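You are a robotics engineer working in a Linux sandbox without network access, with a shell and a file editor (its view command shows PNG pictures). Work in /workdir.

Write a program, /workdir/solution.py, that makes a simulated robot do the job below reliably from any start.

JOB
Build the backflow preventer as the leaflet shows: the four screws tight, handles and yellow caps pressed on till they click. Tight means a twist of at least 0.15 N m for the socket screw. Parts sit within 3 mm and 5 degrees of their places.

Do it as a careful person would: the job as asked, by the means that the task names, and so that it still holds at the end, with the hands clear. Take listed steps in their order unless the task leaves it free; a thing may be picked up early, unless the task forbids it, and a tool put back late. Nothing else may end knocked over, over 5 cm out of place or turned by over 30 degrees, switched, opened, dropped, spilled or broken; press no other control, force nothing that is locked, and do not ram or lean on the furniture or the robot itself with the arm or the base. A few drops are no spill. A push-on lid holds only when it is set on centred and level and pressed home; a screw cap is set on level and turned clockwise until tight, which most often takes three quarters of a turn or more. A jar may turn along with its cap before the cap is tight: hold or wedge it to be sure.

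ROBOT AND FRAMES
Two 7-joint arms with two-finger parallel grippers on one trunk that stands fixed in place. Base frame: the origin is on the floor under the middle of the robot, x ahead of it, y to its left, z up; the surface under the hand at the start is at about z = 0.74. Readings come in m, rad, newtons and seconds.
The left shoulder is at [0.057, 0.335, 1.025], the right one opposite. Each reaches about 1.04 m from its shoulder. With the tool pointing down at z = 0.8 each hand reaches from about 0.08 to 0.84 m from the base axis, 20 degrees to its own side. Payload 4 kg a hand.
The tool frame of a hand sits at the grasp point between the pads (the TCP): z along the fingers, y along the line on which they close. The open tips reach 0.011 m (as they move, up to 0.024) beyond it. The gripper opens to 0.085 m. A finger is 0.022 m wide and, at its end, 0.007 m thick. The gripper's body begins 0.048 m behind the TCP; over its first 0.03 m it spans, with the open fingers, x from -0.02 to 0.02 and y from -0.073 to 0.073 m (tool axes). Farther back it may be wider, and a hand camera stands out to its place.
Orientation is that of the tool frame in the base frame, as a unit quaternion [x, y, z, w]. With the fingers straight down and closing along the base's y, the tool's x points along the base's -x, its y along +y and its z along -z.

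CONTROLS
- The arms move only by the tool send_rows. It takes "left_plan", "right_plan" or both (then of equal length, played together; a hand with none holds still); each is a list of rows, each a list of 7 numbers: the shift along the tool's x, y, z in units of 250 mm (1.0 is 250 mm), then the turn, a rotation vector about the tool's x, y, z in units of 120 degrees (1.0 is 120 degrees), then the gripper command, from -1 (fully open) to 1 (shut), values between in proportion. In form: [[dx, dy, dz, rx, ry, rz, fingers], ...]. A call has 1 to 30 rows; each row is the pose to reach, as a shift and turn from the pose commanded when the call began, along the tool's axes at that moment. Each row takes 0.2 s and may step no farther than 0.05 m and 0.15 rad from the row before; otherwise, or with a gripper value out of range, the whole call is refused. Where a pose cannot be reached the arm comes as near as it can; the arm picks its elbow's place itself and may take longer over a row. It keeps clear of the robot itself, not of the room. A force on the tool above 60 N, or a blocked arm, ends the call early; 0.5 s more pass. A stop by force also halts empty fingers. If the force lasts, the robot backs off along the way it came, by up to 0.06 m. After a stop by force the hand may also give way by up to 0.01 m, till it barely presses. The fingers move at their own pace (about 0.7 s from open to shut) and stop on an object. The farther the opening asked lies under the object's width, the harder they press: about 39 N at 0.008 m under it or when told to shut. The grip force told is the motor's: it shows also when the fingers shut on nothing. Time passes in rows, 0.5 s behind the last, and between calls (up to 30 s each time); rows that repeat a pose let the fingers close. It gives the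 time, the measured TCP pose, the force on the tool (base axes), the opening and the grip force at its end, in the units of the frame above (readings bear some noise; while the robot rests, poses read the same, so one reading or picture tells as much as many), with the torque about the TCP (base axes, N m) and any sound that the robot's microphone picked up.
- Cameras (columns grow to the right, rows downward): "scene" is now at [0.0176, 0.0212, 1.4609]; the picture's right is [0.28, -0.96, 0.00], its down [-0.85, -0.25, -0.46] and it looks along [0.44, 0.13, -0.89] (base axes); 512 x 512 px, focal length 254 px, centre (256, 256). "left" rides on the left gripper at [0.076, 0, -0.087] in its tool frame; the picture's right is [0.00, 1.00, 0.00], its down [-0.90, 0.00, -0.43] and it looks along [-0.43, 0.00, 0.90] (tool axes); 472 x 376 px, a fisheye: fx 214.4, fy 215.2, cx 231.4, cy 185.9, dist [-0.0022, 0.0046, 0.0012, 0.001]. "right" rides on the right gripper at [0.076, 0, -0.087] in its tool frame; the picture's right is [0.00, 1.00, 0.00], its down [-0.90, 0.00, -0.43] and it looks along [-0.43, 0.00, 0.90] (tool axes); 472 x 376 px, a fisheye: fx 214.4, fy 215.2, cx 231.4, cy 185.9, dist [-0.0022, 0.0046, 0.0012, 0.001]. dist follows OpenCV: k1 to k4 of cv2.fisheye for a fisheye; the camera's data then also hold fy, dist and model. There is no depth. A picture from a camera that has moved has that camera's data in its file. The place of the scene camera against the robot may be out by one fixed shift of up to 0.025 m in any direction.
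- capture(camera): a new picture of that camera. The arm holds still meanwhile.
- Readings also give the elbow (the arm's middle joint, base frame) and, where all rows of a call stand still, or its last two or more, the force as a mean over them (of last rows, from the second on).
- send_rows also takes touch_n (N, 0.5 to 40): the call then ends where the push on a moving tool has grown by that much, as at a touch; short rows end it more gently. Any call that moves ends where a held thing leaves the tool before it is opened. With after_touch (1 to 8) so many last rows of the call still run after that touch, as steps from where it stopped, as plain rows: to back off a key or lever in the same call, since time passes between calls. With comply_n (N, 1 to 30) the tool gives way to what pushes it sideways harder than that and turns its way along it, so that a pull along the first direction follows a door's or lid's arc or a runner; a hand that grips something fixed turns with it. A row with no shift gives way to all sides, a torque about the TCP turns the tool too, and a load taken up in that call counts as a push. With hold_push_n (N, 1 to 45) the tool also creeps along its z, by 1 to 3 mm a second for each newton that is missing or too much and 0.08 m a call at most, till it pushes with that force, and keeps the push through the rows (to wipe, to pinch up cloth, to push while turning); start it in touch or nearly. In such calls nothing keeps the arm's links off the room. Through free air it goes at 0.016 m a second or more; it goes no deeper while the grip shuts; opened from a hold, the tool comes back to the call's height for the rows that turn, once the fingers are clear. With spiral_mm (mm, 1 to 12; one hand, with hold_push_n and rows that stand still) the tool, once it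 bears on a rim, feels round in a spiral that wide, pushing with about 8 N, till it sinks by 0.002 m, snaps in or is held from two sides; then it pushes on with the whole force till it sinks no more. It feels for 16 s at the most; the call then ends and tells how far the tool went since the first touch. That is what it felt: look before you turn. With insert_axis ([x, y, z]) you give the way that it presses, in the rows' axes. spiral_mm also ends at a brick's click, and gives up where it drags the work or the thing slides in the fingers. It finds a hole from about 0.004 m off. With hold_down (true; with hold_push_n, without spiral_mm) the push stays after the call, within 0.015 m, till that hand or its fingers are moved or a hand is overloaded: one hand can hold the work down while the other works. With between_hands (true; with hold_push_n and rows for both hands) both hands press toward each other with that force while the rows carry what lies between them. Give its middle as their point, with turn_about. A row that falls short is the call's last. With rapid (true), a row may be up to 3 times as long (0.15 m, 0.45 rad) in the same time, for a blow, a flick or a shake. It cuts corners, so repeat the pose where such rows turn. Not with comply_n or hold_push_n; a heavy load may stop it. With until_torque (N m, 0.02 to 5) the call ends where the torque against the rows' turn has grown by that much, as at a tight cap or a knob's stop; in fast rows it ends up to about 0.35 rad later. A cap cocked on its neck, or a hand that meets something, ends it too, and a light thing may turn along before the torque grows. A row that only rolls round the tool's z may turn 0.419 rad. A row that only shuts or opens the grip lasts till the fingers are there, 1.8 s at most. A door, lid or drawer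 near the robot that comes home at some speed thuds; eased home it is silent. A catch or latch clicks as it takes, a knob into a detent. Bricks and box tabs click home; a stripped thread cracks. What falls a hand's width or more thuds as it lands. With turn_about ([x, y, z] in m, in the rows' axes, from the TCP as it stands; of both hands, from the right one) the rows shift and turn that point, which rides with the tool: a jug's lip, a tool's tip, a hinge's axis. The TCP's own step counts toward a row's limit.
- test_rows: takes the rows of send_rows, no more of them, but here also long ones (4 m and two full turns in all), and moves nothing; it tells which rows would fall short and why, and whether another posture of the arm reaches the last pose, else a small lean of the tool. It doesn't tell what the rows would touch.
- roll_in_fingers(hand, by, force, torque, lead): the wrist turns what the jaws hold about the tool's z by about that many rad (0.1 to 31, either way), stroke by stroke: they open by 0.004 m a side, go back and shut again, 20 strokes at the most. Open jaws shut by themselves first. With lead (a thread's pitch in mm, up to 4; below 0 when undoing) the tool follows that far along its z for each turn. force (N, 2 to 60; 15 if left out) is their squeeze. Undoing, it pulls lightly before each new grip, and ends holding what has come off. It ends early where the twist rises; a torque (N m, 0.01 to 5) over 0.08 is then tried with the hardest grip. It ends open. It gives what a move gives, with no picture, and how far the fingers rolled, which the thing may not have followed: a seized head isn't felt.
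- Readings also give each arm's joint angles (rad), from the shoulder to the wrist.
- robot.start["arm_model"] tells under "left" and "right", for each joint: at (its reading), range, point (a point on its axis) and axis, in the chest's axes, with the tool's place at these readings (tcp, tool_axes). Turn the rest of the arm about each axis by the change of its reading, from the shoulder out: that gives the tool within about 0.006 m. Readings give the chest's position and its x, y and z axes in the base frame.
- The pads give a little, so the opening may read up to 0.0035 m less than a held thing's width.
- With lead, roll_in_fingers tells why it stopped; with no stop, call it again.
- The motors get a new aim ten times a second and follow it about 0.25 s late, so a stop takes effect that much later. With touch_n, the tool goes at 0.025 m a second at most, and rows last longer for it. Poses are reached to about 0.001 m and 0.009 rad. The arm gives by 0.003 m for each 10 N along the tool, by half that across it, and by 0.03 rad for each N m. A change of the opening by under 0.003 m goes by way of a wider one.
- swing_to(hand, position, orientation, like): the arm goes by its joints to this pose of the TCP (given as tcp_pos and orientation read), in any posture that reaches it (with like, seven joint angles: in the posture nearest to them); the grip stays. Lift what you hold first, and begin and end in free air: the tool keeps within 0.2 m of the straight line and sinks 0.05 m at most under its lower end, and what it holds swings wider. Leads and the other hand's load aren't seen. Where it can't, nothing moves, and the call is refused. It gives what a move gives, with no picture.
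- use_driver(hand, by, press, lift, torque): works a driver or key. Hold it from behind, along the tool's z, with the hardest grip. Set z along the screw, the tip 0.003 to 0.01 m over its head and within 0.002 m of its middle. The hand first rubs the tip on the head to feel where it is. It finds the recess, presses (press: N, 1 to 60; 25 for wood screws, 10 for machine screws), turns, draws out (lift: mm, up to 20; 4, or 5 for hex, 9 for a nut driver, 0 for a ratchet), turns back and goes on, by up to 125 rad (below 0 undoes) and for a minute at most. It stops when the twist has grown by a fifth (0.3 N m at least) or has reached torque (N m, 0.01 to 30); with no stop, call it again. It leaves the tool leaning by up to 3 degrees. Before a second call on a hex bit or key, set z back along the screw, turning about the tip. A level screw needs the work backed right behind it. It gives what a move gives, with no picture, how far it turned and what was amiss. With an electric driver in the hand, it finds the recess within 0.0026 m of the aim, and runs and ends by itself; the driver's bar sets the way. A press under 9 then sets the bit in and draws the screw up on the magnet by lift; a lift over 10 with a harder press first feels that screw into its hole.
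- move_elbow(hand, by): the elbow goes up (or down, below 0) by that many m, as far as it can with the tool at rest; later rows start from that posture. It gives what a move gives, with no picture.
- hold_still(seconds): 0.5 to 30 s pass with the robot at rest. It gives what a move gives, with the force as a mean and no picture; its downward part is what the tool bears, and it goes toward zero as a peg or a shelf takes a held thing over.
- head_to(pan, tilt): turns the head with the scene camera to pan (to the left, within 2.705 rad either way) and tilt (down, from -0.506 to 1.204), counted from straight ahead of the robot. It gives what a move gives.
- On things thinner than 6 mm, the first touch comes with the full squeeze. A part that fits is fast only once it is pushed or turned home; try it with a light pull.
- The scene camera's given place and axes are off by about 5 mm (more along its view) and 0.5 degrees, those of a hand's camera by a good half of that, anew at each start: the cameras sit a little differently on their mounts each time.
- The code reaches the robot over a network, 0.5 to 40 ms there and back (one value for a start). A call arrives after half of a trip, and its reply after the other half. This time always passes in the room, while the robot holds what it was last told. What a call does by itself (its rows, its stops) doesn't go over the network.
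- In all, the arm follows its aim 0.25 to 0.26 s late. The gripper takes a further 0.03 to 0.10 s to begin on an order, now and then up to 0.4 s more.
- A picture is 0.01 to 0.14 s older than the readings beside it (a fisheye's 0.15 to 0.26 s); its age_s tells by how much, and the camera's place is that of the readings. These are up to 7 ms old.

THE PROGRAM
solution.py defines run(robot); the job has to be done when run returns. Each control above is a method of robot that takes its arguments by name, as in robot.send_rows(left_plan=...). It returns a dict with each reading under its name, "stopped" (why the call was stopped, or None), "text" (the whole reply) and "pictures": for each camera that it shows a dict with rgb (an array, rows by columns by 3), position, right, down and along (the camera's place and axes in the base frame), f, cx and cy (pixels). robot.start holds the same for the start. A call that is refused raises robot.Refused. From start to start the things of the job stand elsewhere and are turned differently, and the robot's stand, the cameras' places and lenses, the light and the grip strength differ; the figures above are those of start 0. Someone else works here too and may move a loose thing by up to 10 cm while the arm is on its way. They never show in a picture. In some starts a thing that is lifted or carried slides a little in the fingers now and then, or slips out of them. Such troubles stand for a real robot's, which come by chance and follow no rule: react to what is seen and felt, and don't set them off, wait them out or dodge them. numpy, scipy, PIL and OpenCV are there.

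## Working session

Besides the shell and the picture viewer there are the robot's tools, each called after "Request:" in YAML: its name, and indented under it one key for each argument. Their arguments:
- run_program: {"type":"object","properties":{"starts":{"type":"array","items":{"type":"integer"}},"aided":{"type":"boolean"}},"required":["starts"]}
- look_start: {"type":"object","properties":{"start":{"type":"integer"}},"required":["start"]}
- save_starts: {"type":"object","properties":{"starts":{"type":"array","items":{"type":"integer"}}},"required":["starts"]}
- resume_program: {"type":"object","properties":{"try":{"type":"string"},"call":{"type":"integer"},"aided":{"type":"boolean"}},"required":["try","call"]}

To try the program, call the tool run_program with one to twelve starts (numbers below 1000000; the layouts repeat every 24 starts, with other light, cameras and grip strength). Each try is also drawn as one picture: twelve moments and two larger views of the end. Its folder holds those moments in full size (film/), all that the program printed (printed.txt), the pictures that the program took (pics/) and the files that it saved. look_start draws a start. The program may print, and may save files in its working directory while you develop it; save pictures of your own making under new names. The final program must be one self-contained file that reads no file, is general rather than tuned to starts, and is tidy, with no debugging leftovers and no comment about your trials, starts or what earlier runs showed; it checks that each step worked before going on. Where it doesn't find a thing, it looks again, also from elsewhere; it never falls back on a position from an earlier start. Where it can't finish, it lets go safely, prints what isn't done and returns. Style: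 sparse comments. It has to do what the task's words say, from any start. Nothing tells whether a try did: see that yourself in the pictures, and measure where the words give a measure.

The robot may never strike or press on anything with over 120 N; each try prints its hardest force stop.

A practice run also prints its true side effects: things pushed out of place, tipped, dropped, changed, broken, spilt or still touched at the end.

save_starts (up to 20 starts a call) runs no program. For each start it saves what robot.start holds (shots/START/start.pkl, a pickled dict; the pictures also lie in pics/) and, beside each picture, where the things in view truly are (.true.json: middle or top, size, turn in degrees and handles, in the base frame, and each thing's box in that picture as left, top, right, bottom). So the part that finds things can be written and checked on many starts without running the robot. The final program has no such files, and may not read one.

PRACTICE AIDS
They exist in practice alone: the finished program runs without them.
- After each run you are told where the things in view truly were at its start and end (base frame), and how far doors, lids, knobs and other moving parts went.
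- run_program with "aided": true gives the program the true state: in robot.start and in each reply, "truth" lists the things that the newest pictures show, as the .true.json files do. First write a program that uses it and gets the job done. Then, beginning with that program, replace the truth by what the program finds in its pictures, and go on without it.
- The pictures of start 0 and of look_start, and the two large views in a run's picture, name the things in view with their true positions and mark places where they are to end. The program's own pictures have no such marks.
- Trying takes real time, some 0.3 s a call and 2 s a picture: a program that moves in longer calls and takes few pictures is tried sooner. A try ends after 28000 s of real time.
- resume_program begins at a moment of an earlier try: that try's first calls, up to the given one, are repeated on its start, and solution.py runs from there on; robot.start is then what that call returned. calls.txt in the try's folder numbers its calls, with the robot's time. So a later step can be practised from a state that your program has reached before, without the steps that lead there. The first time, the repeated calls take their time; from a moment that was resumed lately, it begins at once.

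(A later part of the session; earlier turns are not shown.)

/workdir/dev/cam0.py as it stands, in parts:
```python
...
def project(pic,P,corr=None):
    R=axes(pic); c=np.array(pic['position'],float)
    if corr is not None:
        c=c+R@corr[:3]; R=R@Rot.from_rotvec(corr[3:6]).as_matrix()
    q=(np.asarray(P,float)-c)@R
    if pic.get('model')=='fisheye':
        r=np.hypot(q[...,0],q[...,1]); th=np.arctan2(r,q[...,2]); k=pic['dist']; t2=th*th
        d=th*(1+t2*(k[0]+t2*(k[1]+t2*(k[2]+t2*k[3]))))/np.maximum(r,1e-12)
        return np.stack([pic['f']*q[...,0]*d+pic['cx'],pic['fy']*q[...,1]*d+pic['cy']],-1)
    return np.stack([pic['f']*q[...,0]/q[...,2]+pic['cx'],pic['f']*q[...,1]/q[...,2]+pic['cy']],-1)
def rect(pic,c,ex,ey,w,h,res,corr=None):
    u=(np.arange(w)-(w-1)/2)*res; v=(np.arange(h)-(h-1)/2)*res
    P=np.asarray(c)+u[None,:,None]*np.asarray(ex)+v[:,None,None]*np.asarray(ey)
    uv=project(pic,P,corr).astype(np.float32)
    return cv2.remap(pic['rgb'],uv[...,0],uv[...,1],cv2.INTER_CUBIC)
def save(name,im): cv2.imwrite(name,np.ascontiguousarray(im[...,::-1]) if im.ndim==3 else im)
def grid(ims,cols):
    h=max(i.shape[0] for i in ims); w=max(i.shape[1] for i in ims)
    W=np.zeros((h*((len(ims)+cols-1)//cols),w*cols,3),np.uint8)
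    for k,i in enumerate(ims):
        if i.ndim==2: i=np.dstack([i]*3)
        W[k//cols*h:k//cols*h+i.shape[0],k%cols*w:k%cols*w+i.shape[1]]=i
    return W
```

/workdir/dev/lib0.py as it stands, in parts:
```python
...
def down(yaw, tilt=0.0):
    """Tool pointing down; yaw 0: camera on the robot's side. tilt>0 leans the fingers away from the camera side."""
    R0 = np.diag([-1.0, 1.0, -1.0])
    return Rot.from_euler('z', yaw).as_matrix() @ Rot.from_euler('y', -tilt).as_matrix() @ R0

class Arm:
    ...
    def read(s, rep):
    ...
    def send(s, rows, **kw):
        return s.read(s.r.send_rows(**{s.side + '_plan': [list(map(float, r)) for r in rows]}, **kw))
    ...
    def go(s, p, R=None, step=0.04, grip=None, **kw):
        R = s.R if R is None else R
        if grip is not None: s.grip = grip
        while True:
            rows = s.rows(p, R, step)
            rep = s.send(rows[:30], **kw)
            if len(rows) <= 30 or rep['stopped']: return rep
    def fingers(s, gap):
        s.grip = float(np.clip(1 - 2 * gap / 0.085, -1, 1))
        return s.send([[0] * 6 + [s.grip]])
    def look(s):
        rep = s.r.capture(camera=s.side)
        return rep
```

Request:
run_program:
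  starts: [0]
  aided: true

```text
start 0: the program ran to its end; ended at 140 s after 149 calls; force stops 0; side effects: none; picture: runs/005_start0/film.png
truly, at the start (base frame, m): check seat middle [0.21, -0.011, 0.75], turned -173.0 degrees; check poppet middle [0.279, -0.063, 0.756], turned -110.0 degrees; check seat middle [0.447, 0.202, 0.75], turned -72.0 degrees; check poppet middle [0.249, -0.111, 0.756], turned 81.0 degrees; cover gasket middle [0.354, 0.308, 0.759], turned -86.0 degrees; domed cover middle [0.26, 0.381, 0.756], turned 101.0 degrees; socket screw middle [0.413, 0.276, 0.756], turned 174.0 degrees; socket screw middle [0.477, -0.086, 0.756], turned 16.0 degrees; socket screw middle [0.32, -0.137, 0.756], turned -89.0 degrees; socket screw middle [0.302, -0.181, 0.756], turned -85.0 degrees; wing handle middle [0.444, 0.059, 0.749], turned -75.0 degrees; wing handle middle [0.276, 0.064, 0.749], turned 59.0 degrees; test cap middle [0.434, 0.127, 0.748], turned -11.0 degrees; test cap middle [0.324, 0.179, 0.748], turned 58.0 degrees; test cap middle [0.335, 0.129, 0.748], turned 53.0 degrees; tee hex key middle [0.498, 0.356, 0.808], turned -2.0 degrees
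truly, at the end (base frame, m): check seat middle [0.21, -0.011, 0.75], turned -173.0 degrees; check poppet middle [0.279, -0.063, 0.756], turned -110.0 degrees; check seat middle [0.447, 0.202, 0.75], turned -72.0 degrees; check poppet middle [0.249, -0.111, 0.756], turned 81.0 degrees; cover gasket middle [0.354, 0.308, 0.759], turned -86.0 degrees; domed cover middle [0.26, 0.381, 0.756], turned 101.0 degrees; socket screw middle [0.413, 0.276, 0.756], turned 174.0 degrees; socket screw middle [0.477, -0.086, 0.756], turned 16.0 degrees; socket screw middle [0.32, -0.137, 0.756], turned -89.0 degrees; socket screw middle [0.302, -0.181, 0.756], turned -85.0 degrees; wing handle middle [0.444, 0.059, 0.749], turned -75.0 degrees; wing handle middle [0.276, 0.064, 0.749], turned 59.0 degrees; test cap middle [0.434, 0.127, 0.748], turned -11.0 degrees; test cap middle [0.324, 0.179, 0.748], turned 58.0 degrees; test cap middle [0.335, 0.129, 0.748], turned 53.0 degrees; gasket rest middle [0.354, 0.308, 0.749], turned -86.0 degrees
.484  2.18   1.536  0.819  2.464]
None [0.5276 0.0193 0.8432] [ 0.075  1.105 -1.171  1.326  1.     1.34   1.904]
None [0.5101 0.0209 0.8495] [ 0.218  0.833 -0.922  1.859  1.463  0.99   1.22 ]
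None [0.4757 0.0194 0.8476] [ 0.6    0.944 -0.716  2.183  1.977  1.442  0.398]
None [0.5036 0.0183 0.8556] [ 0.412  0.956 -0.899  1.508  1.213  1.408  0.806]
seat None [ 0.209  -0.031   0.7942] [ 0.405  1.41  -1.642  2.002  1.395  1.564  2.3  ]
seat None [ 0.2111 -0.0818  0.7955] [ 0.494  1.417 -1.623  1.838  1.407  1.578  2.368]
seat None [ 0.2099 -0.0082  0.7975] [ 0.077  1.545 -1.681  2.536  1.953  1.346  2.046]
seat None [ 0.2119 -0.009   0.7977] [ 0.054  1.368 -1.524  2.529  2.007  1.121  1.969]
poppet None [ 0.2874 -0.0809  0.7976] [ 0.387  1.203 -1.354  1.733  1.237  1.311  2.3  ]
poppet None [ 0.3016 -0.1285  0.7963] [ 0.48   1.236 -1.325  1.543  1.218  1.353  2.405]
poppet None [ 0.2771 -0.0544  0.8021] [ 0.152  1.23  -1.361  2.412  2.147  1.105  1.545]
poppet None [ 0.2762 -0.0498  0.8015] [ 0.12   1.531 -1.504  2.531  2.334  1.436  1.611]
handle None [0.2927 0.0519 0.7931] [ 0.073  1.285 -1.536  2.091  1.337  1.403  1.543]
handle None [0.3374 0.0278 0.7947] [ 0.066  1.314 -1.529  1.93   1.335  1.438  1.707]
handle None [0.2839 0.0588 0.7979] [ 0.255  1.15  -1.41   2.531  1.813  1.421  0.848]
handle None [0.2842 0.0578 0.7977] [ 0.258  1.251 -1.501  2.525  1.792  1.56   0.873]
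cap None [0.3503 0.1203 0.7958] [-0.176  1.34  -1.602  2.101  1.353  1.484  1.724]
cap None [0.3985 0.0966 0.7956] [-0.148  1.36  -1.581  1.932  1.372  1.511  1.864]
cap None [0.3494 0.1225 0.796 ] [-0.138  1.258 -1.515  2.529  1.845  1.431  1.183]
screw None [0.4315 0.2687 0.7951] [-0.621  1.328 -1.573  2.044  1.351  1.47   2.128]
screw None [0.46   0.2568 0.7955] [-0.552  1.335 -1.543  1.895  1.318  1.506  2.168]
screw None [0.4331 0.2696 0.8034] [-0.848  1.412 -1.606  2.531  1.976  1.307  1.798]
screw None [0.4336 0.2701 0.8036] [-0.862  1.304 -1.506  2.531  2.018  1.162  1.742]
cover None [0.2796 0.3798 0.795 ] [-1.089  1.114 -1.538  2.51   1.306  1.192  1.78 ]
cover None [0.3308 0.3822 0.7952] [-1.056  1.141 -1.501  2.363  1.302  1.218  1.897]
cover None [0.3144 0.3816 0.7984] [-1.107  1.112 -1.55   2.527  1.445  1.166  1.723]
gasket None [0.3748 0.3083 0.7976] [-0.771  1.073 -1.4    2.238  1.251  1.138  1.792]
gasket None [0.4248 0.3094 0.8002] [-0.742  1.108 -1.386  2.084  1.237  1.194  1.901]
gasket None [0.3813 0.3078 0.8045] [-0.742  0.965 -1.365  2.531  1.719  1.038  1.281]
```

```bash
cd /workdir; cat > dev/t2.py <<'EOF'
from cam0 import *
L=pickle.load(open('runs/005_start0/e2.pkl','rb'))
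P={'seat':(0.21, -0.011, 0.75),'poppet':(0.279, -0.063, 0.756),'handle':(0.276, 0.064, 0.749),'cap':(0.335, 0.129, 0.748),'screw':(0.413, 0.276, 0.756),'cover':(0.26, 0.381, 0.756),'gasket':(0.354, 0.308, 0.759)}
ims=[]
for n,side,p,R,pic,tr in L:
    if n in P and n not in('gasket',):
        c=np.array(P[n]); d=c-pic['position']; d/=np.linalg.norm(d)
        ex=-np.array(pic['right']); ex-=d*(ex@d); ex/=np.linalg.norm(ex); ey=np.cross(d,ex)
        res=0.00025 if n!='cover' else 0.0006
        im=rect(pic,c,ex,ey,260,260,res)
        cv2.putText(im,'%s %.0f'%(n,np.degrees(np.arccos(-d[2]))),(2,12),0,0.45,(255,0,0))
        ims.append(im)
save('v/a.png',grid(ims,6))
EOF
python3 dev/t2.py
```

```text
(no output)
```

View /workdir/v/a.png

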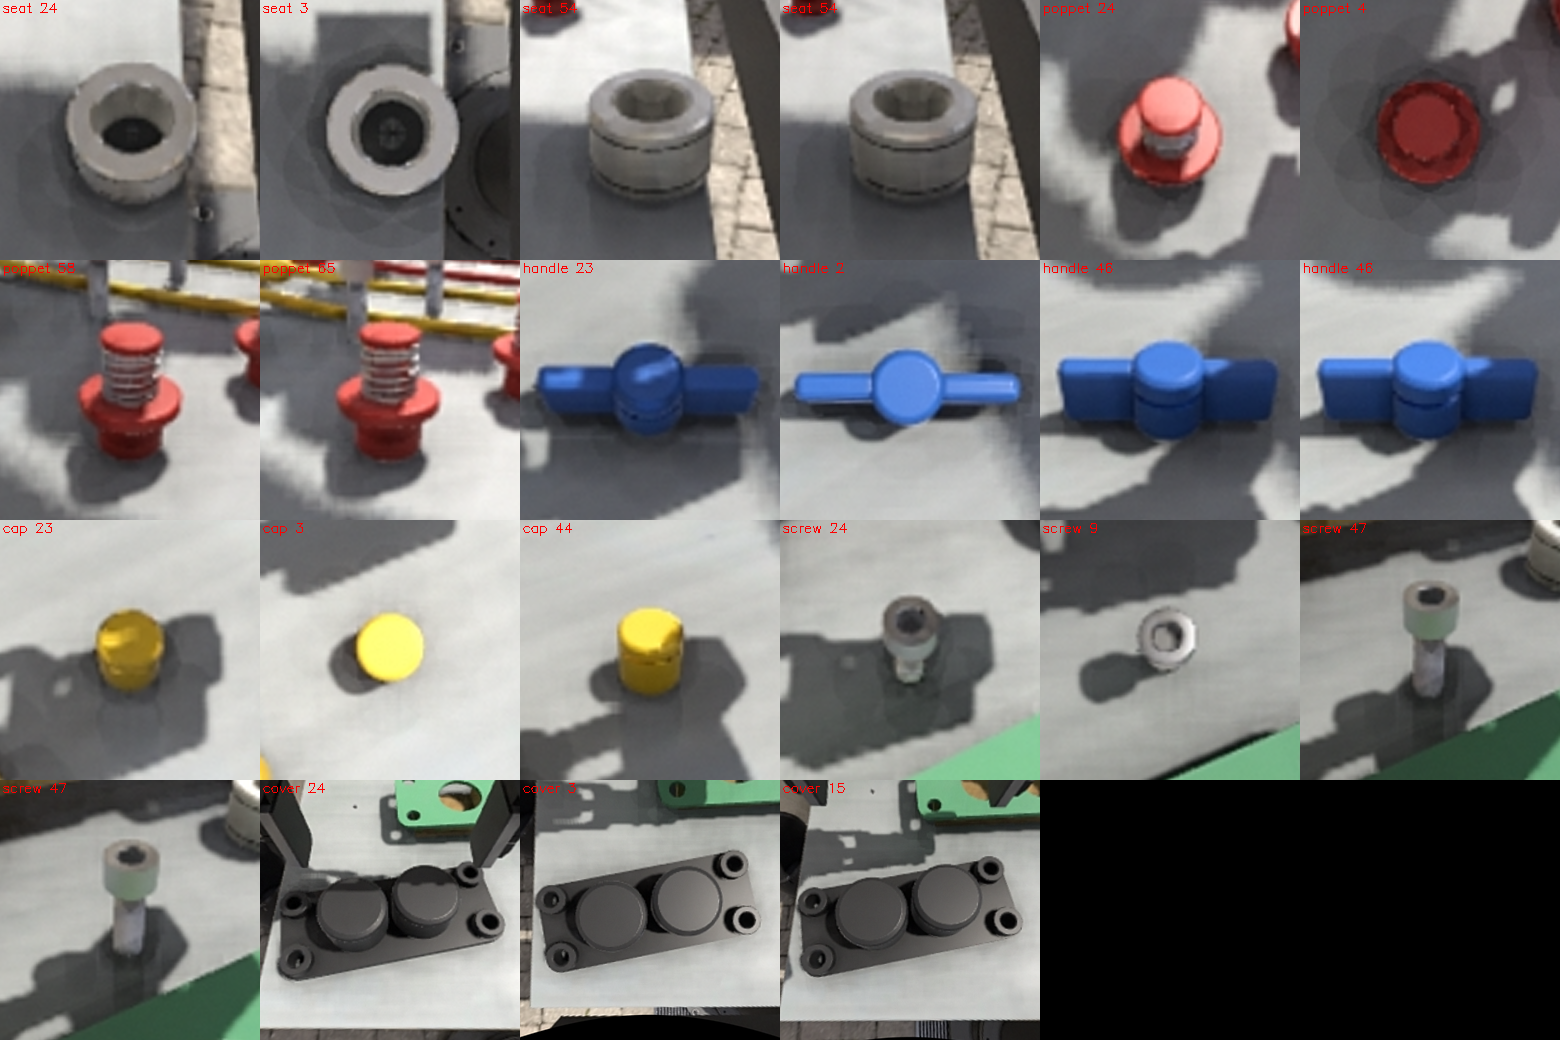

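```bash
cd /workdir; cat > dev/t3.py <<'EOF'
from cam0 import *
L=pickle.load(open('runs/005_start0/e2.pkl','rb'))
ims=[]
for n,side,p,R,pic,tr in L:
    if n=='flange':
        im=rect(pic,[0.505,0.135,0.805],[0,-1,0],[-1,0,0],400,220,0.0004)
        ims.append(im)
save('v/a.png',grid(ims,4))
ims=[]
for k,(n,side,p,R,pic,tr) in enumerate([l for l in L if l[0]=='stem']):
        c=np.array([0.505,0.135+(0.115 if k<4 else -0.115),0.795]); d=c-pic['position']; d/=np.linalg.norm(d)
        ex=-np.array(pic['right']); ex-=d*(ex@d); ex/=np.linalg.norm(ex); ey=np.cross(d,ex)
        im=rect(pic,c,ex,ey,400,240,0.00025)
        cv2.putText(im,'%s %.0f'%(n,np.degrees(np.arccos(-d[2]))),(2,12),0,0.45,(255,0,0))
        ims.append(im)
save('v/b.png',np.vstack([cv2.imread('v/a.png')[...,::-1],grid(ims,4)]))
EOF
python3 dev/t3.py
```

```text
(no output)
```

View /workdir/v/b.png

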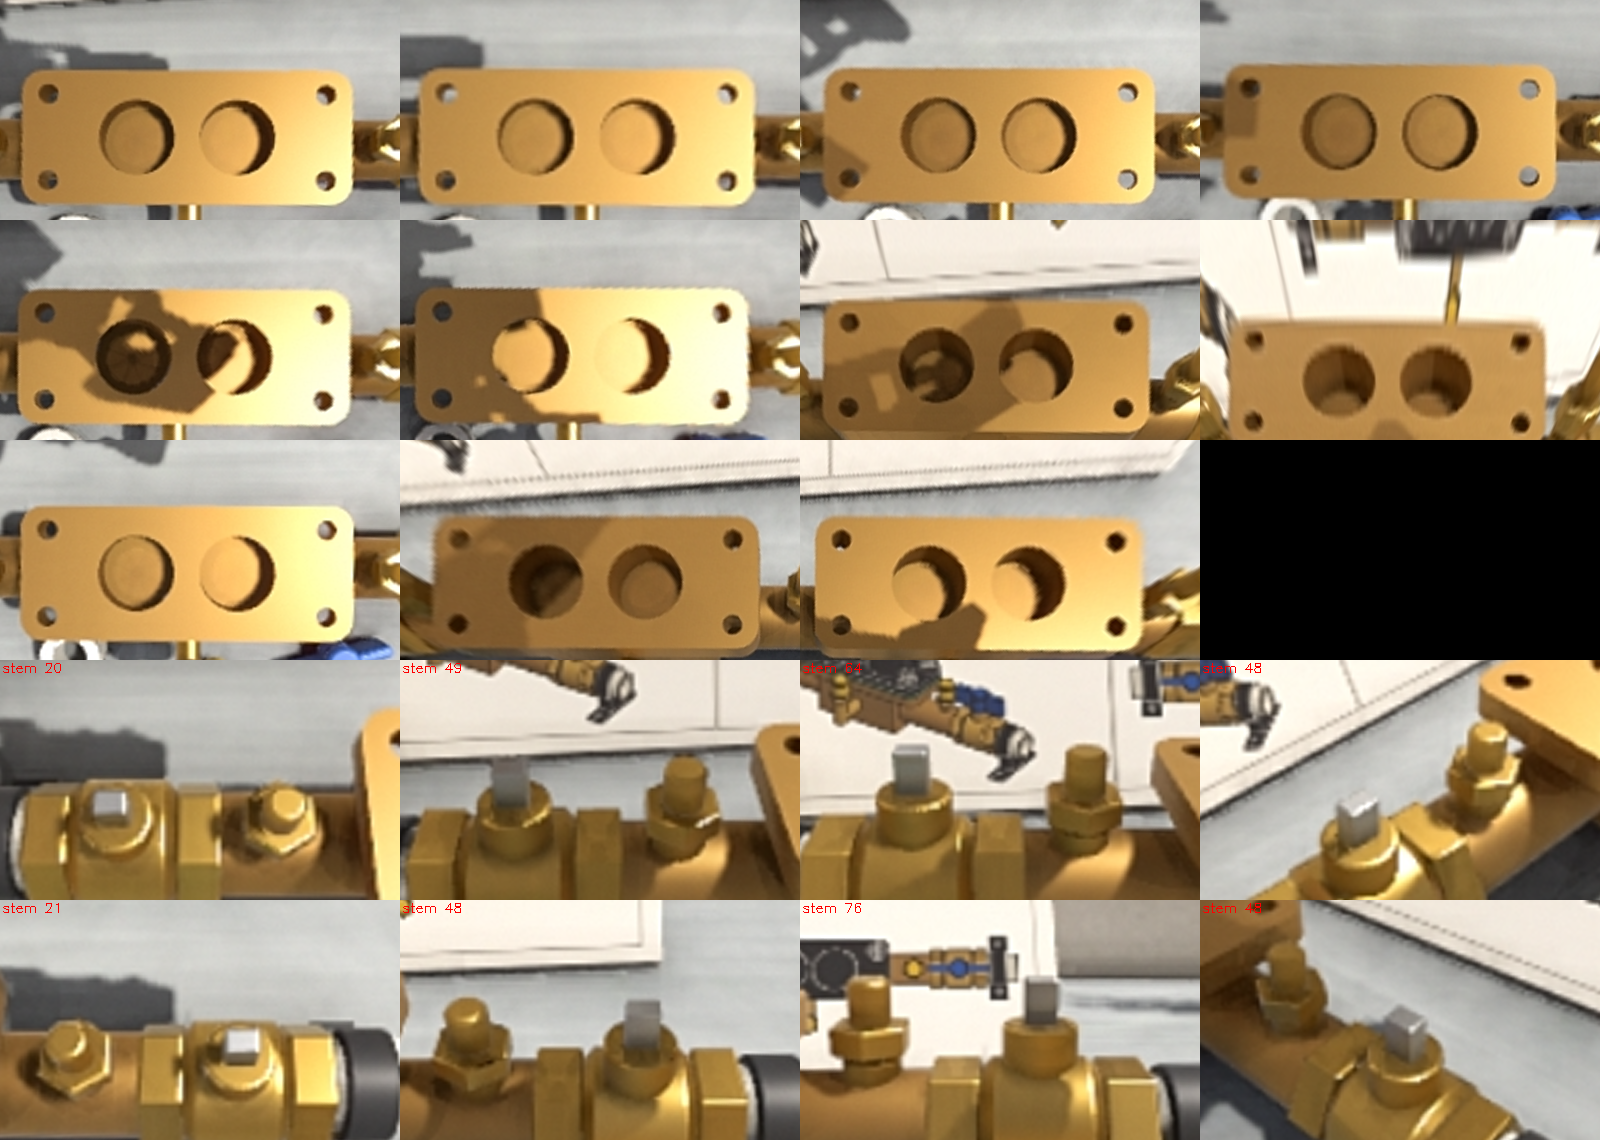

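```bash
cd /workdir; cat > dev/edge0.py <<'EOF'
from cam0 import *
from scipy.optimize import least_squares
from scipy import ndimage as ndi
def circle(cx,cy,z,r,n=24,a0=0,a1=2*np.pi):
    a=a0+(np.arange(n)+0.5)/n*(a1-a0)
    return np.c_[cx+r*np.cos(a),cy+r*np.sin(a),np.full(n,z)], np.c_[-np.sin(a),np.cos(a),np.zeros(n)]
def line(a,b,n):
    a,b=np.array(a,float),np.array(b,float); t=(np.arange(n)+0.5)/n
    return a+t[:,None]*(b-a), np.tile((b-a)/np.linalg.norm(b-a),(n,1))
def join(*c): return np.vstack([x[0] for x in c]),np.vstack([x[1] for x in c])
def place(m,x,y,z,yaw):
    R=Rot.from_euler('z',yaw).as_matrix(); return m[0]@R.T+[x,y,z], m[1]@R.T
def edges(pic,m,corr,reach):
    uv=project(pic,m[0],corr); t=project(pic,m[0]+1e-4*m[1],corr)-uv; t/=np.linalg.norm(t,axis=1,keepdims=True)
    n=np.c_[t[:,1],-t[:,0]]
    s=np.arange(-reach-1.5,reach+1.51,0.25)
    im=pic['rgb'].astype(np.float32)
    prof=0
    for o in (-0.8,0,0.8):
        q=(uv[:,None]+s[None,:,None]*n[:,None]+o*t[:,None]).astype(np.float32)
        prof=prof+cv2.remap(im,q[...,0],q[...,1],cv2.INTER_CUBIC)/3
    g=np.linalg.norm(ndi.gaussian_filter1d(prof,2.0,axis=1,order=1),axis=2)*4
    pk=np.zeros_like(g,bool); pk[:,6:-6]=(g[:,6:-6]>=g[:,5:-7])&(g[:,6:-6]>g[:,7:-5])
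    k=np.argmax(np.where(pk,np.sqrt(g)*np.exp(-0.5*(s/reach)**2),0),1); k=np.clip(k,1,len(s)-2); i=np.arange(len(k))
    a,b,c=g[i,k-1],g[i,k],g[i,k+1]
    d=s[k]+0.25*np.clip(0.5*(a-c)/np.minimum(a-2*b+c,-1e-6),-1,1)
    ok=pk[i,k]&(b>5)&(uv[:,0]>5)&(uv[:,0]<466)&(uv[:,1]>5)&(uv[:,1]<370)
    return uv+d[:,None]*n,n,np.where(ok,np.minimum(b/25,1),0)
def fit(pics,model,x0,sig,reaches=(8,5,3,2,1.5,1.5),corr=None):
    x=np.array(x0,float); sig=np.array(sig,float)
    gc=(lambda x:x[:6]) if corr is None else (lambda x:corr)
    for reach in reaches:
        m=model(x); E=[edges(p,m,gc(x),reach) for p in pics]
        def res(u):
            x=u*sig+x0; m=model(x)
            return np.concatenate([w*((project(p,m[0],gc(x))-e)*n).sum(1) for p,(e,n,w) in zip(pics,E)]+[u*0.3])
        r=least_squares(res,(x-x0)/sig,loss='cauchy',f_scale=max(0.3,reach/5))
        x=r.x*sig+x0
    return x,r,E
def draw(pic,m,corr,S=4,pad=12):
    uv=project(pic,m[0],corr); lo=np.maximum(uv.min(0)-pad,0).astype(int); hi=(uv.max(0)+pad).astype(int)
    im=cv2.resize(pic['rgb'][lo[1]:hi[1],lo[0]:hi[0]],None,fx=S,fy=S,interpolation=cv2.INTER_CUBIC)
    for p in (uv-lo+0.5)*S-0.5: cv2.circle(im,(int(round(p[0])),int(round(p[1]))),1,(255,0,255),-1)
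    return im[::-1,::-1]
EOF
cat > dev/t4.py <<'EOF'
from edge0 import *
L=pickle.load(open('runs/005_start0/e2.pkl','rb'))
pics=[l[4] for l in L if l[0]=='flange']
def model(x):
    bx,by,bz,yaw,hl,hw,sx,sy,sr,cx,cr=x[6:]
    m=join(line((-hw,-hl+.01,0),(-hw,hl-.01,0),30),line((hw,-hl+.01,0),(hw,hl-.01,0),30),line((-hw+.01,hl,0),(hw-.01,hl,0),12),line((-hw+.01,-hl,0),(hw-.01,-hl,0),12),
      *[circle(a*sx,b*sy,0,sr,12) for a in(-1,1) for b in(-1,1)],*[circle(0,b*cx,0,cr,30) for b in (-1,1)])
    return place(m,bx,by,bz,yaw)
x0=np.r_[np.zeros(6),0.495,0.14,0.799,0,0.069,0.028,0.018,0.058,0.0042,0.021,0.0157]
sig=np.r_[[0.003]*3,[0.006]*3,[0.02]*3,0.1,[0.003]*7]
x,r,E=fit(pics,model,x0,sig,reaches=(10,8,6,5,3,2,1.5,1.5))
np.set_printoptions(precision=2,suppress=True,linewidth=150)
print(x*1000)
J=r.jac; print('sd',np.sqrt(np.diag(np.linalg.inv(J.T@J)))*sig*1000*0.3)
f=r.fun[:-len(x)].reshape(len(pics),-1); print(np.median(np.abs(f),1))
for i,p in enumerate(pics):
    xx,_,_=fit([p],lambda y:model(np.r_[x[:6],y,x[10:]]),x[6:10],[.01,.01,.01,.1],reaches=(2,1.5),corr=x[:6]); print(i,(xx-x[6:10])*1000)
np.save('v/corr0.npy',x)
save('v/a.png',grid([draw(pics[i],model(x),x[:6],3) for i in (0,4,6,7)],2))
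EOF
python3 dev/t4.py
```

```text
[  0.17  -0.37  -2.14  -6.25   2.54  -2.13 495.14 140.98 799.95  -1.28  69.42  28.16  18.09  58.29   4.01  21.08  15.78]
sd [0.13 0.11 0.41 0.56 0.81 0.9  0.03 0.03 0.04 1.13 0.17 0.07 0.05 0.14 0.02 0.06 0.04]
[0.12 0.12 0.18 0.15 0.18 0.18 0.18 0.14 0.14 0.19 0.11]
0 [-0.07 -0.04  0.12 -0.18]
1 [ 0.05  0.13 -0.08 -0.61]
2 [-0.13  0.2   0.06  0.64]
3 [ 0.11  0.06 -0.13  0.11]
4 [-0.01 -0.23  0.3  -0.29]
5 [ 0.01  0.05  0.01 -0.06]
6 [-0.01  0.21  0.06  0.03]
7 [ 0.19 -0.1  -0.15  0.1 ]
8 [-0.04  0.    0.3   0.91]
9 [ 0.2  -0.11 -0.23  0.86]
10 [ 0.05 -0.1  -0.04 -0.28]
```

```bash
cd /workdir; cat > dev/t5.py <<'EOF'
from edge0 import *
np.set_printoptions(precision=2,suppress=True,linewidth=150)
L=pickle.load(open('runs/005_start0/e2.pkl','rb'))
pics=[l[4] for l in L if l[0]=='flange']
def model(x):
    bx,by,bz,yaw,d,sr,cr=x[6:]; hl=0.069+d;hw=0.028+d;sx=0.018;sy=0.058;cx=0.021
    m=join(line((-hw,-hl+.01,0),(-hw,hl-.01,0),30),line((hw,-hl+.01,0),(hw,hl-.01,0),30),line((-hw+.01,hl,0),(hw-.01,hl,0),12),line((-hw+.01,-hl,0),(hw-.01,-hl,0),12),
      *[circle(a*sx,b*sy,0,sr,12) for a in(-1,1) for b in(-1,1)],*[circle(0,b*cx,0,cr,30) for b in (-1,1)])
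    return place(m,bx,by,bz,yaw)
x0=np.r_[np.zeros(6),0.495,0.14,0.799,0,0,0.0042,0.0157]
sig=np.r_[[0.003]*3,[0.006]*3,[0.02]*3,0.1,[0.003]*3]
x,r,E=fit(pics,model,x0,sig,reaches=(10,8,6,5,3,2,1.5,1.5))
print(x*1000); J=r.jac; print('sd',np.sqrt(np.diag(np.linalg.inv(J.T@J)))*sig*1000*0.3)
np.save('v/corr0.npy',x); corr=x[:6]; B=x[6:9]
S=[l[4] for l in L if l[0]=='stem']
def side(pic,c,w=360,h=240,res=0.0002):
    # vertical plane x = const through c, with grid in mm
    im=rect(pic,c,[0,-1,0],[0,0,-1],w,h,res,corr)
    for k in range(-8,9):
        u=int(round((w-1)/2+k*0.005/res)); cv2.line(im,(u,0),(u,6 if k%2 else 12),(255,0,0),1)
        if k%2==0: cv2.putText(im,'%.0f'%((c[1]-B[1]-k*0.005)*1000),(u-10,22),0,0.35,(255,0,0))
        v=int(round((h-1)/2+k*0.005/res)); cv2.line(im,(0,v),(w,v),(255,0,255),1) if k%2==0 and False else None
        cv2.line(im,(0,v),(8,v),(255,0,0),1); cv2.putText(im,'%.0f'%((c[2]-B[2]-k*0.005)*1000),(10,v+4),0,0.35,(255,0,0))
    return im
ims=[side(S[2],B+[0,0.11,0]),side(S[6],B+[0,-0.11,0]),side(S[1],B+[0,0.11,0]),side(pics[7],B+[-0.05,0,0])]
for p,c in ((S[0],[0,0.11,0.002]),(S[4],[0,-0.11,0.002]),(pics[0],[-0.05,0,0.002]),(pics[8],[-0.05,0,0.002])):
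    im=rect(p,B+c,[0,-1,0],[-1,0,0],360,240,0.0002,corr); cv2.drawMarker(im,(180,120),(255,0,0)); ims.append(im)
save('v/a.png',grid(ims,4))
EOF
python3 dev/t5.py
```

```text
[  0.19  -0.47  -1.31  -5.92   2.39  -1.93 495.2  140.96 799.95  -1.53   0.03   3.99  15.7 ]
sd [0.13 0.1  0.06 0.52 0.82 0.89 0.02 0.02 0.04 1.12 0.02 0.02 0.02]
```

View /workdir/v/a.png

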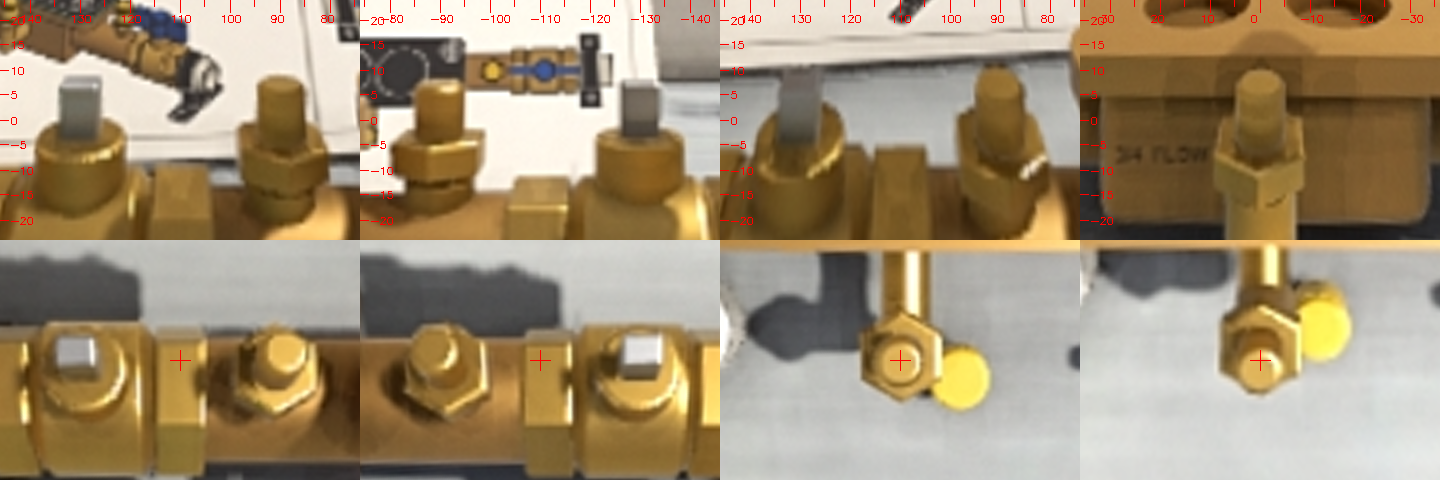

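```bash
cd /workdir; cat > dev/e3.py <<'EOF'
def run(robot):
    np.set_printoptions(precision=2,suppress=True,linewidth=150)
    L, Rr = Arm(robot, 'left'), Arm(robot, 'right')
    Rr.go([0.35, -0.4, 1.05])
    def err(p,R): return (L.p-p)*1000, Rot.from_matrix(L.R@R.T).as_rotvec()*1000
    for p,yaw in [((0.45,0.1,0.9),0),((0.3,0.22,0.85),1.0),((0.3,0.22,0.82),1.0)]:
        p=np.array(p);R=down(yaw)
        L.go(p,R); print('go',*err(p,R),L.rep['time'])
        for k in range(2):
            L.read(robot.hold_still(seconds=0.5)); print('  hold',*err(p,R),L.F,L.T)
        for k in range(3):
            L.go(p,R); print('  again',*err(p,R),L.rep['time'])
    p0=L.p.copy()
    for k in range(6):
        L.send([[0.0003/0.25,0,0,0,0,0,-1]]); print('0.3mm step',L.R.T@(L.p-p0)*1000)
    for k in range(6):
        L.send([[-0.0003/0.25,0,0,0,0,0,-1]]); print('-0.3mm step',L.R.T@(L.p-p0)*1000)
    log=[]
    for gap in (0.085,0.056,0.031,0.015,0.0):
        L.go((0.27,0.22,0.775),down(0))
        L.fingers(gap)
        rep=L.look(); log.append((gap,L.gap,L.p,L.R,rep['pictures']['left']))
        rep=L.go((0.27,0.22,0.745),down(0),step=0.002,touch_n=3)
        print(gap,L.gap,rep['left_grip_force'],rep['stopped'],L.p*1000,L.F)
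        L.read(robot.hold_still(seconds=1)); print('  ',L.p*1000,L.F,L.T)
    print(rep['text'])
    print(L.rep['text'])
    pickle.dump(log,open('e3.pkl','wb'))
EOF
cat dev/lib0.py dev/e3.py > solution.py
```

```text
(no output)
```

Request:
run_program:
  starts: [0]
  aided: true

```text
start 0: the program ran to its end; ended at 59 s after 56 calls; force stops 0; side effects: none; picture: runs/006_start0/film.png
truly, at the start (base frame, m): check seat middle [0.21, -0.011, 0.75], turned -173.0 degrees; check poppet middle [0.279, -0.063, 0.756], turned -110.0 degrees; check seat middle [0.447, 0.202, 0.75], turned -72.0 degrees; check poppet middle [0.249, -0.111, 0.756], turned 81.0 degrees; cover gasket middle [0.354, 0.308, 0.759], turned -86.0 degrees; domed cover middle [0.26, 0.381, 0.756], turned 101.0 degrees; socket screw middle [0.413, 0.276, 0.756], turned 174.0 degrees; socket screw middle [0.477, -0.086, 0.756], turned 16.0 degrees; socket screw middle [0.32, -0.137, 0.756], turned -89.0 degrees; socket screw middle [0.302, -0.181, 0.756], turned -85.0 degrees; wing handle middle [0.444, 0.059, 0.749], turned -75.0 degrees; wing handle middle [0.276, 0.064, 0.749], turned 59.0 degrees; test cap middle [0.434, 0.127, 0.748], turned -11.0 degrees; test cap middle [0.324, 0.179, 0.748], turned 58.0 degrees; test cap middle [0.335, 0.129, 0.748], turned 53.0 degrees; tee hex key middle [0.498, 0.356, 0.808], turned -2.0 degrees
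truly, at the end (base frame, m): check seat middle [0.21, -0.011, 0.75], turned -173.0 degrees; check poppet middle [0.279, -0.063, 0.756], turned -110.0 degrees; check seat middle [0.447, 0.202, 0.75], turned -72.0 degrees; check poppet middle [0.249, -0.111, 0.756], turned 81.0 degrees; cover gasket middle [0.354, 0.308, 0.759], turned -86.0 degrees; domed cover middle [0.26, 0.381, 0.756], turned 101.0 degrees; socket screw middle [0.413, 0.276, 0.756], turned 174.0 degrees; socket screw middle [0.477, -0.086, 0.756], turned 16.0 degrees; socket screw middle [0.32, -0.137, 0.756], turned -89.0 degrees; socket screw middle [0.302, -0.181, 0.756], turned -85.0 degrees; wing handle middle [0.444, 0.059, 0.749], turned -75.0 degrees; wing handle middle [0.276, 0.064, 0.749], turned 59.0 degrees; test cap middle [0.434, 0.127, 0.748], turned -11.0 degrees; test cap middle [0.324, 0.179, 0.748], turned 58.0 degrees; test cap middle [0.335, 0.129, 0.748], turned 53.0 degrees; gasket rest middle [0.354, 0.308, 0.749], turned -86.0 degrees
ne, as far along as the tool got [270.4 220.9 763.4] [0.3 0.1 0.9]
   [270.4 221.  763.4] [ 0.8  0.  -0.4] [ 0.02  0.   -0.05]
0.015 0.015 0.0 stopped in row 7 (left hand): the force on the tool changed by as much as was asked; the commanded pose now lies on the row's line, as far along as the tool got [270.1 219.1 764.1] [ 1.2 -0.2  0.9]
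   [270.1 219.1 764.1] [ 0.5 -0.3 -0.4] [ 0.    0.   -0.01]
0.0 0.0001 28.2 stopped in row 8 (left hand): the force on the tool changed by as much as was asked; the commanded pose now lies on the row's line, as far along as the tool got [269.5 219.  763.8] [-0.4 -0.7  2. ]
   [270.5 219.2 763.9] [ 0.  -0.4 -1. ] [-0.01 -0.02 -0.02]
time: 57.9
left_tcp_pos: [0.2695, 0.219, 0.7638]
left_orientation: [0.002, 1.0, 0.0, 0.0]
left_ft_force: [-0.4, -0.7, 2.0]
left_ft_torque: [0.01, 0.0, 0.03]
left_finger_gap: 0.0001
left_grip_force: 28.2
left_joint angles: [-0.099, 0.716, -0.813, 2.515, 1.407, 0.504, 1.185]
left_elbow: [0.3296, 0.3649, 1.3447]
right_tcp_pos: [0.3497, -0.401, 1.0486]
right_orientation: [-0.001, 1.0, 0.001, 0.001]
right_ft_force: [-0.1, -0.3, 0.3]
right_ft_torque: [0.04, 0.01, -0.02]
right_finger_gap: 0.0855
right_grip_force: 0.0
right_joint angles: [-1.593, 0.265, -1.609, 1.834, 0.272, 1.325, 3.06]
right_elbow: [0.0473, -0.4328, 1.4326]
left joints allow a turn about the tool's z of: [1.92, -6.283]
chest position: [-0.0002, 0.0002, 1.0246]
chest axes: [[1.0, 0.0, 0.0], [0.0, 1.0, 0.0], [0.0, 0.0, 1.0]]
head pan, tilt: [0.281, 1.094]
stopped in row 8 (left hand): the force on the tool changed by as much as was asked; the commanded pose now lies on the row's line, as far along as the tool got
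time: 59.4
left_tcp_pos: [0.2705, 0.2192, 0.7639]
left_orientation: [0.002, 1.0, 0.0, 0.0]
left_ft_force: [0.0, -0.4, -1.0]
left_mean force: [0.11, 0.08, 0.19]
left_ft_torque: [-0.01, -0.02, -0.02]
left_finger_gap: 0.0001
left_grip_force: 28.4
left_joint angles: [-0.103, 0.716, -0.815, 2.512, 1.405, 0.504, 1.192]
left_elbow: [0.3291, 0.3646, 1.3454]
right_tcp_pos: [0.3497, -0.401, 1.0486]
right_orientation: [-0.001, 1.0, 0.001, 0.001]
right_ft_force: [0.2, 0.2, 0.6]
right_mean force: [0.03, -0.14, 0.0]
right_ft_torque: [0.0, -0.02, 0.04]
right_finger_gap: 0.0855
right_grip_force: 0.1
right_joint angles: [-1.593, 0.265, -1.609, 1.834, 0.272, 1.325, 3.06]
right_elbow: [0.0473, -0.4328, 1.4326]
chest position: [-0.0002, 0.0002, 1.0246]
chest axes: [[1.0, 0.0, 0.0], [0.0, 1.0, 0.0], [0.0, 0.0, 1.0]]
head pan, tilt: [0.281, 1.094]
```

```bash
cd /workdir; head -40 $(ls -d runs/* | tail -1)/printed.txt
```

```text
go [-1.9  1.  -0.3] [2. 0. 2.] 5.6
  hold [-1.9  1.  -0.3] [0. 0. 2.] [-0.2 -0.3 -0.7] [0. 0. 0.]
  hold [-1.9  1.  -0.4] [0. 0. 2.] [ 0.8 -0.2 -0.9] [0.   0.01 0.03]
  again [ 1.7 -1.   0.4] [0. 0. 2.] 8.4
  again [-0.5  0.3 -0.3] [ 0.  0. -6.] 9.1
  again [0.4 0.4 0.1] [0. 0. 2.] 9.8
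go [ 0.2  0.  -0.3] [-1.75 -0.96  3.32] 11.9
  hold [ 0.4 -1.2 -0.5] [-0.96  1.75 -1.15] [-0.3  0.1  0.5] [ 0.03 -0.01 -0.02]
  hold [ 0.4 -1.2 -0.5] [-0.96  1.75 -1.15] [ 0.2 -0.9  1. ] [ 0.   -0.02  0.  ]
  again [0.  0.4 0.7] [-2.71  0.8  -1.15] 14.7
  again [-0.1 -0.5 -0.6] [ 0.16 -4.47 -1.15] 15.4
  again [0.  0.3 0.8] [-2.71  0.8  -1.15] 16.1
go [-2.3  0.1 -2. ] [7.02 3.84 1.57] 16.9
  hold [-2.1  0.1 -1.6] [6.23 1.12 1.57] [ 0.3 -0.3 -0.1] [0.01 0.01 0.  ]
  hold [-2.1  0.1 -1.7] [6.23 1.12 1.57] [ 0.3 -0.3  0.8] [-0.02 -0.01  0.02]
  again [0.8 0.3 1.1] [-2.55 -3.67  1.57] 19.6
  again [ 0.  -0.2 -0.1] [-1.76 -0.96  1.57] 20.3
  again [1.3 0.6 0.2] [7.98 2.08 1.57] 21.1
0.3mm step [0.05 0.08 0.  ]
0.3mm step [ 1.01 -0.65 -0.01]
0.3mm step [ 1.03 -0.42  0.09]
0.3mm step [1.55 0.19 0.09]
0.3mm step [1.5  0.11 0.09]
0.3mm step [ 1.66  0.01 -1.01]
-0.3mm step [ 1.63  0.15 -0.91]
-0.3mm step [ 1.63  0.15 -0.91]
-0.3mm step [ 0.87 -0.67 -1.01]
-0.3mm step [ 0.84 -0.53 -1.01]
-0.3mm step [ 0.18  0.48 -0.8 ]
-0.3mm step [ 0.16  0.26 -0.8 ]
0.085 0.0853 0.2 stopped in row 14 (left hand): the force on the tool changed by as much as was asked; the commanded pose now lies on the row's line, as far along as the tool got [270.2 219.  750.9] [ 0.3 -0.2  2. ]
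   [270.2 219.1 751. ] [ 0.6 -1.3  0.7] [0.05 0.01 0.02]
0.056 0.0563 0.7 stopped in row 10 (left hand): the force on the tool changed by as much as was asked; the commanded pose now lies on the row's line, as far along as the tool got [269.3 219.4 759.6] [-0.4 -0.4  0.5]
   [269.3 219.4 759.6] [-0.6 -0.3 -0.4] [ 0.02 -0.04  0.01]
0.031 0.0312 0.4 stopped in row 8 (left hand): the force on the tool changed by as much as was asked; the commanded pose now lies on the row's line, as far along as the tool got [270.4 220.9 763.4] [0.3 0.1 0.9]
   [270.4 221.  763.4] [ 0.8  0.  -0.4] [ 0.02  0.   -0.05]
0.015 0.015 0.0 stopped in row 7 (left hand): the force on the tool changed by as much as was asked; the commanded pose now lies on the row's line, as far along as the tool got [270.1 219.1 764.1] [ 1.2 -0.2  0.9]
   [270.1 219.1 764.1] [ 0.5 -0.3 -0.4] [ 0.    0.   -0.01]
0.0 0.0001 28.2 stopped in row 8 (left hand): the force on the tool changed by as much as was asked; the commanded pose now lies on the row's line, as far along as the tool got [269.5 219.  763.8] [-0.4 -0.7  2. ]
   [270.5 219.2 763.9] [ 0.  -0.4 -1. ] [-0.01 -0.02 -0.02]
```

```bash
cd /workdir; cat >> dev/lib0.py <<'EOF'

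np.set_printoptions(precision=2,suppress=True,linewidth=150)
def tip(gap): return float(np.interp(gap,[0,0.015,0.031,0.044,0.056,0.07,0.085],[0.0239,0.0241,0.0234,0.0219,0.0196,0.016,0.011]))
def extra(rep):
    return ' | '.join(l for l in rep['text'].split('\n') if not l.startswith(('time','left_','right_','chest','head','left joints','right joints')))
def fine(a,p,R,tol=0.0004,n=6):
    p=np.array(p)
    for k in range(n):
        e=p-a.p
        if np.linalg.norm(e[:2])<tol and abs(e[2])<0.001: break
        a.go(a.p+e*(1 if k==0 else 0.6),R)
    return k
def tr(rep,name,near):
    c=[t for t in rep['truth'] if t['name']==name]
    return min(c,key=lambda t:np.linalg.norm(np.array(t['centre'][:2])-near[:2])) if c else None
LOG=[]
def shot(a,name):
    rep=a.look(); LOG.append((name,a.side,a.p.copy(),a.R.copy(),rep['pictures'][a.side],rep.get('truth'),a.gap)); pickle.dump(LOG,open('log.pkl','wb')); return rep
def pick(a,c,ztip,width,yaw,opening=None,sq=0.009,up=0.87):
    R=down(yaw); opening=opening or width+0.014
    a.go([a.p[0],a.p[1],max(a.p[2],up)])
    a.go([c[0],c[1],up],R,grip=1-2*opening/0.085)
    z=ztip+tip(width)
    a.go([c[0],c[1],z+0.025],R); a.go([c[0],c[1],z],R,step=0.01); k=fine(a,[c[0],c[1],z],R)
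    a.fingers(max(0,width-sq)); off=np.array([c[0],c[1],z])-a.p
    print('pick',k,off*1000,'gap',a.gap,a.rep[a.side+'_grip_force'],a.F)
    a.go([c[0],c[1],up],R)
    return a.R.T@off
def spiral(a,push,mm=3):
    p0=a.p.copy(); t0=a.rep['time']
    rep=a.send([[0]*6+[a.grip]]*2,hold_push_n=push,spiral_mm=mm)
    print('spiral',(a.p-p0)*1000,a.p*1000,a.F,'t %.1f'%(rep['time']-t0),extra(rep)); return rep
def touch(a,d,n=3,step=0.002):
    rep=a.go(a.p+[0,0,-d],step=step,touch_n=n); print('touch',a.p*1000,a.F,a.T,extra(rep)[:200]); return rep
B=np.array([0.4951,0.141,0.8])
EOF
cat > dev/e4.py <<'EOF'
def run(robot):
    L, Rr = Arm(robot, 'left'), Arm(robot, 'right')
    Rr.go([0.35, -0.4, 1.05])
    for c,s,yaw in (((0.21,-0.011),1,0),((0.447,0.202),-1,0)):
        off=pick(L,c,0.754,0.031,yaw)
        t=B+[0,s*0.021,0]
        z0=0.8+0.014+tip(0.031)
        L.go([t[0],t[1],0.87],down(0)); L.go([t[0],t[1],z0+0.003]); fine(L,[t[0],t[1],z0+0.003],down(0))
        rep=shot(L,'seat'); print(L.p*1000,tr(rep,'check seat',t))
        r=touch(L,0.016)
        spiral(L,10)
        rep=shot(L,'seat'); print(L.p*1000,tr(rep,'check seat',t))
        L.fingers(0.037); L.go([t[0],t[1],0.86])
        rep=shot(L,'seat'); print(L.p*1000,tr(rep,'check seat',t))
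    for c,s,yaw in (((0.279,-0.063),1,0),((0.249,-0.111),-1,0)):
        off=pick(L,c,0.762,0.015,yaw)
        t=B+[0,s*0.021,0]
        z0=0.806+0.022+tip(0.015)
        L.go([t[0],t[1],0.87],down(0)); L.go([t[0],t[1],z0+0.003]); fine(L,[t[0],t[1],z0+0.003],down(0))
        rep=shot(L,'poppet'); print(L.p*1000,tr(rep,'check poppet',t))
        r=touch(L,0.02)
        spiral(L,10)
        rep=shot(L,'poppet'); print(L.p*1000,tr(rep,'check poppet',t))
        L.fingers(0.025); L.go([t[0],t[1],0.87])
        rep=shot(L,'poppet'); print(L.p*1000,tr(rep,'check poppet',t))
EOF
cat dev/lib0.py dev/e4.py > solution.py
```

```text
(no output)
```

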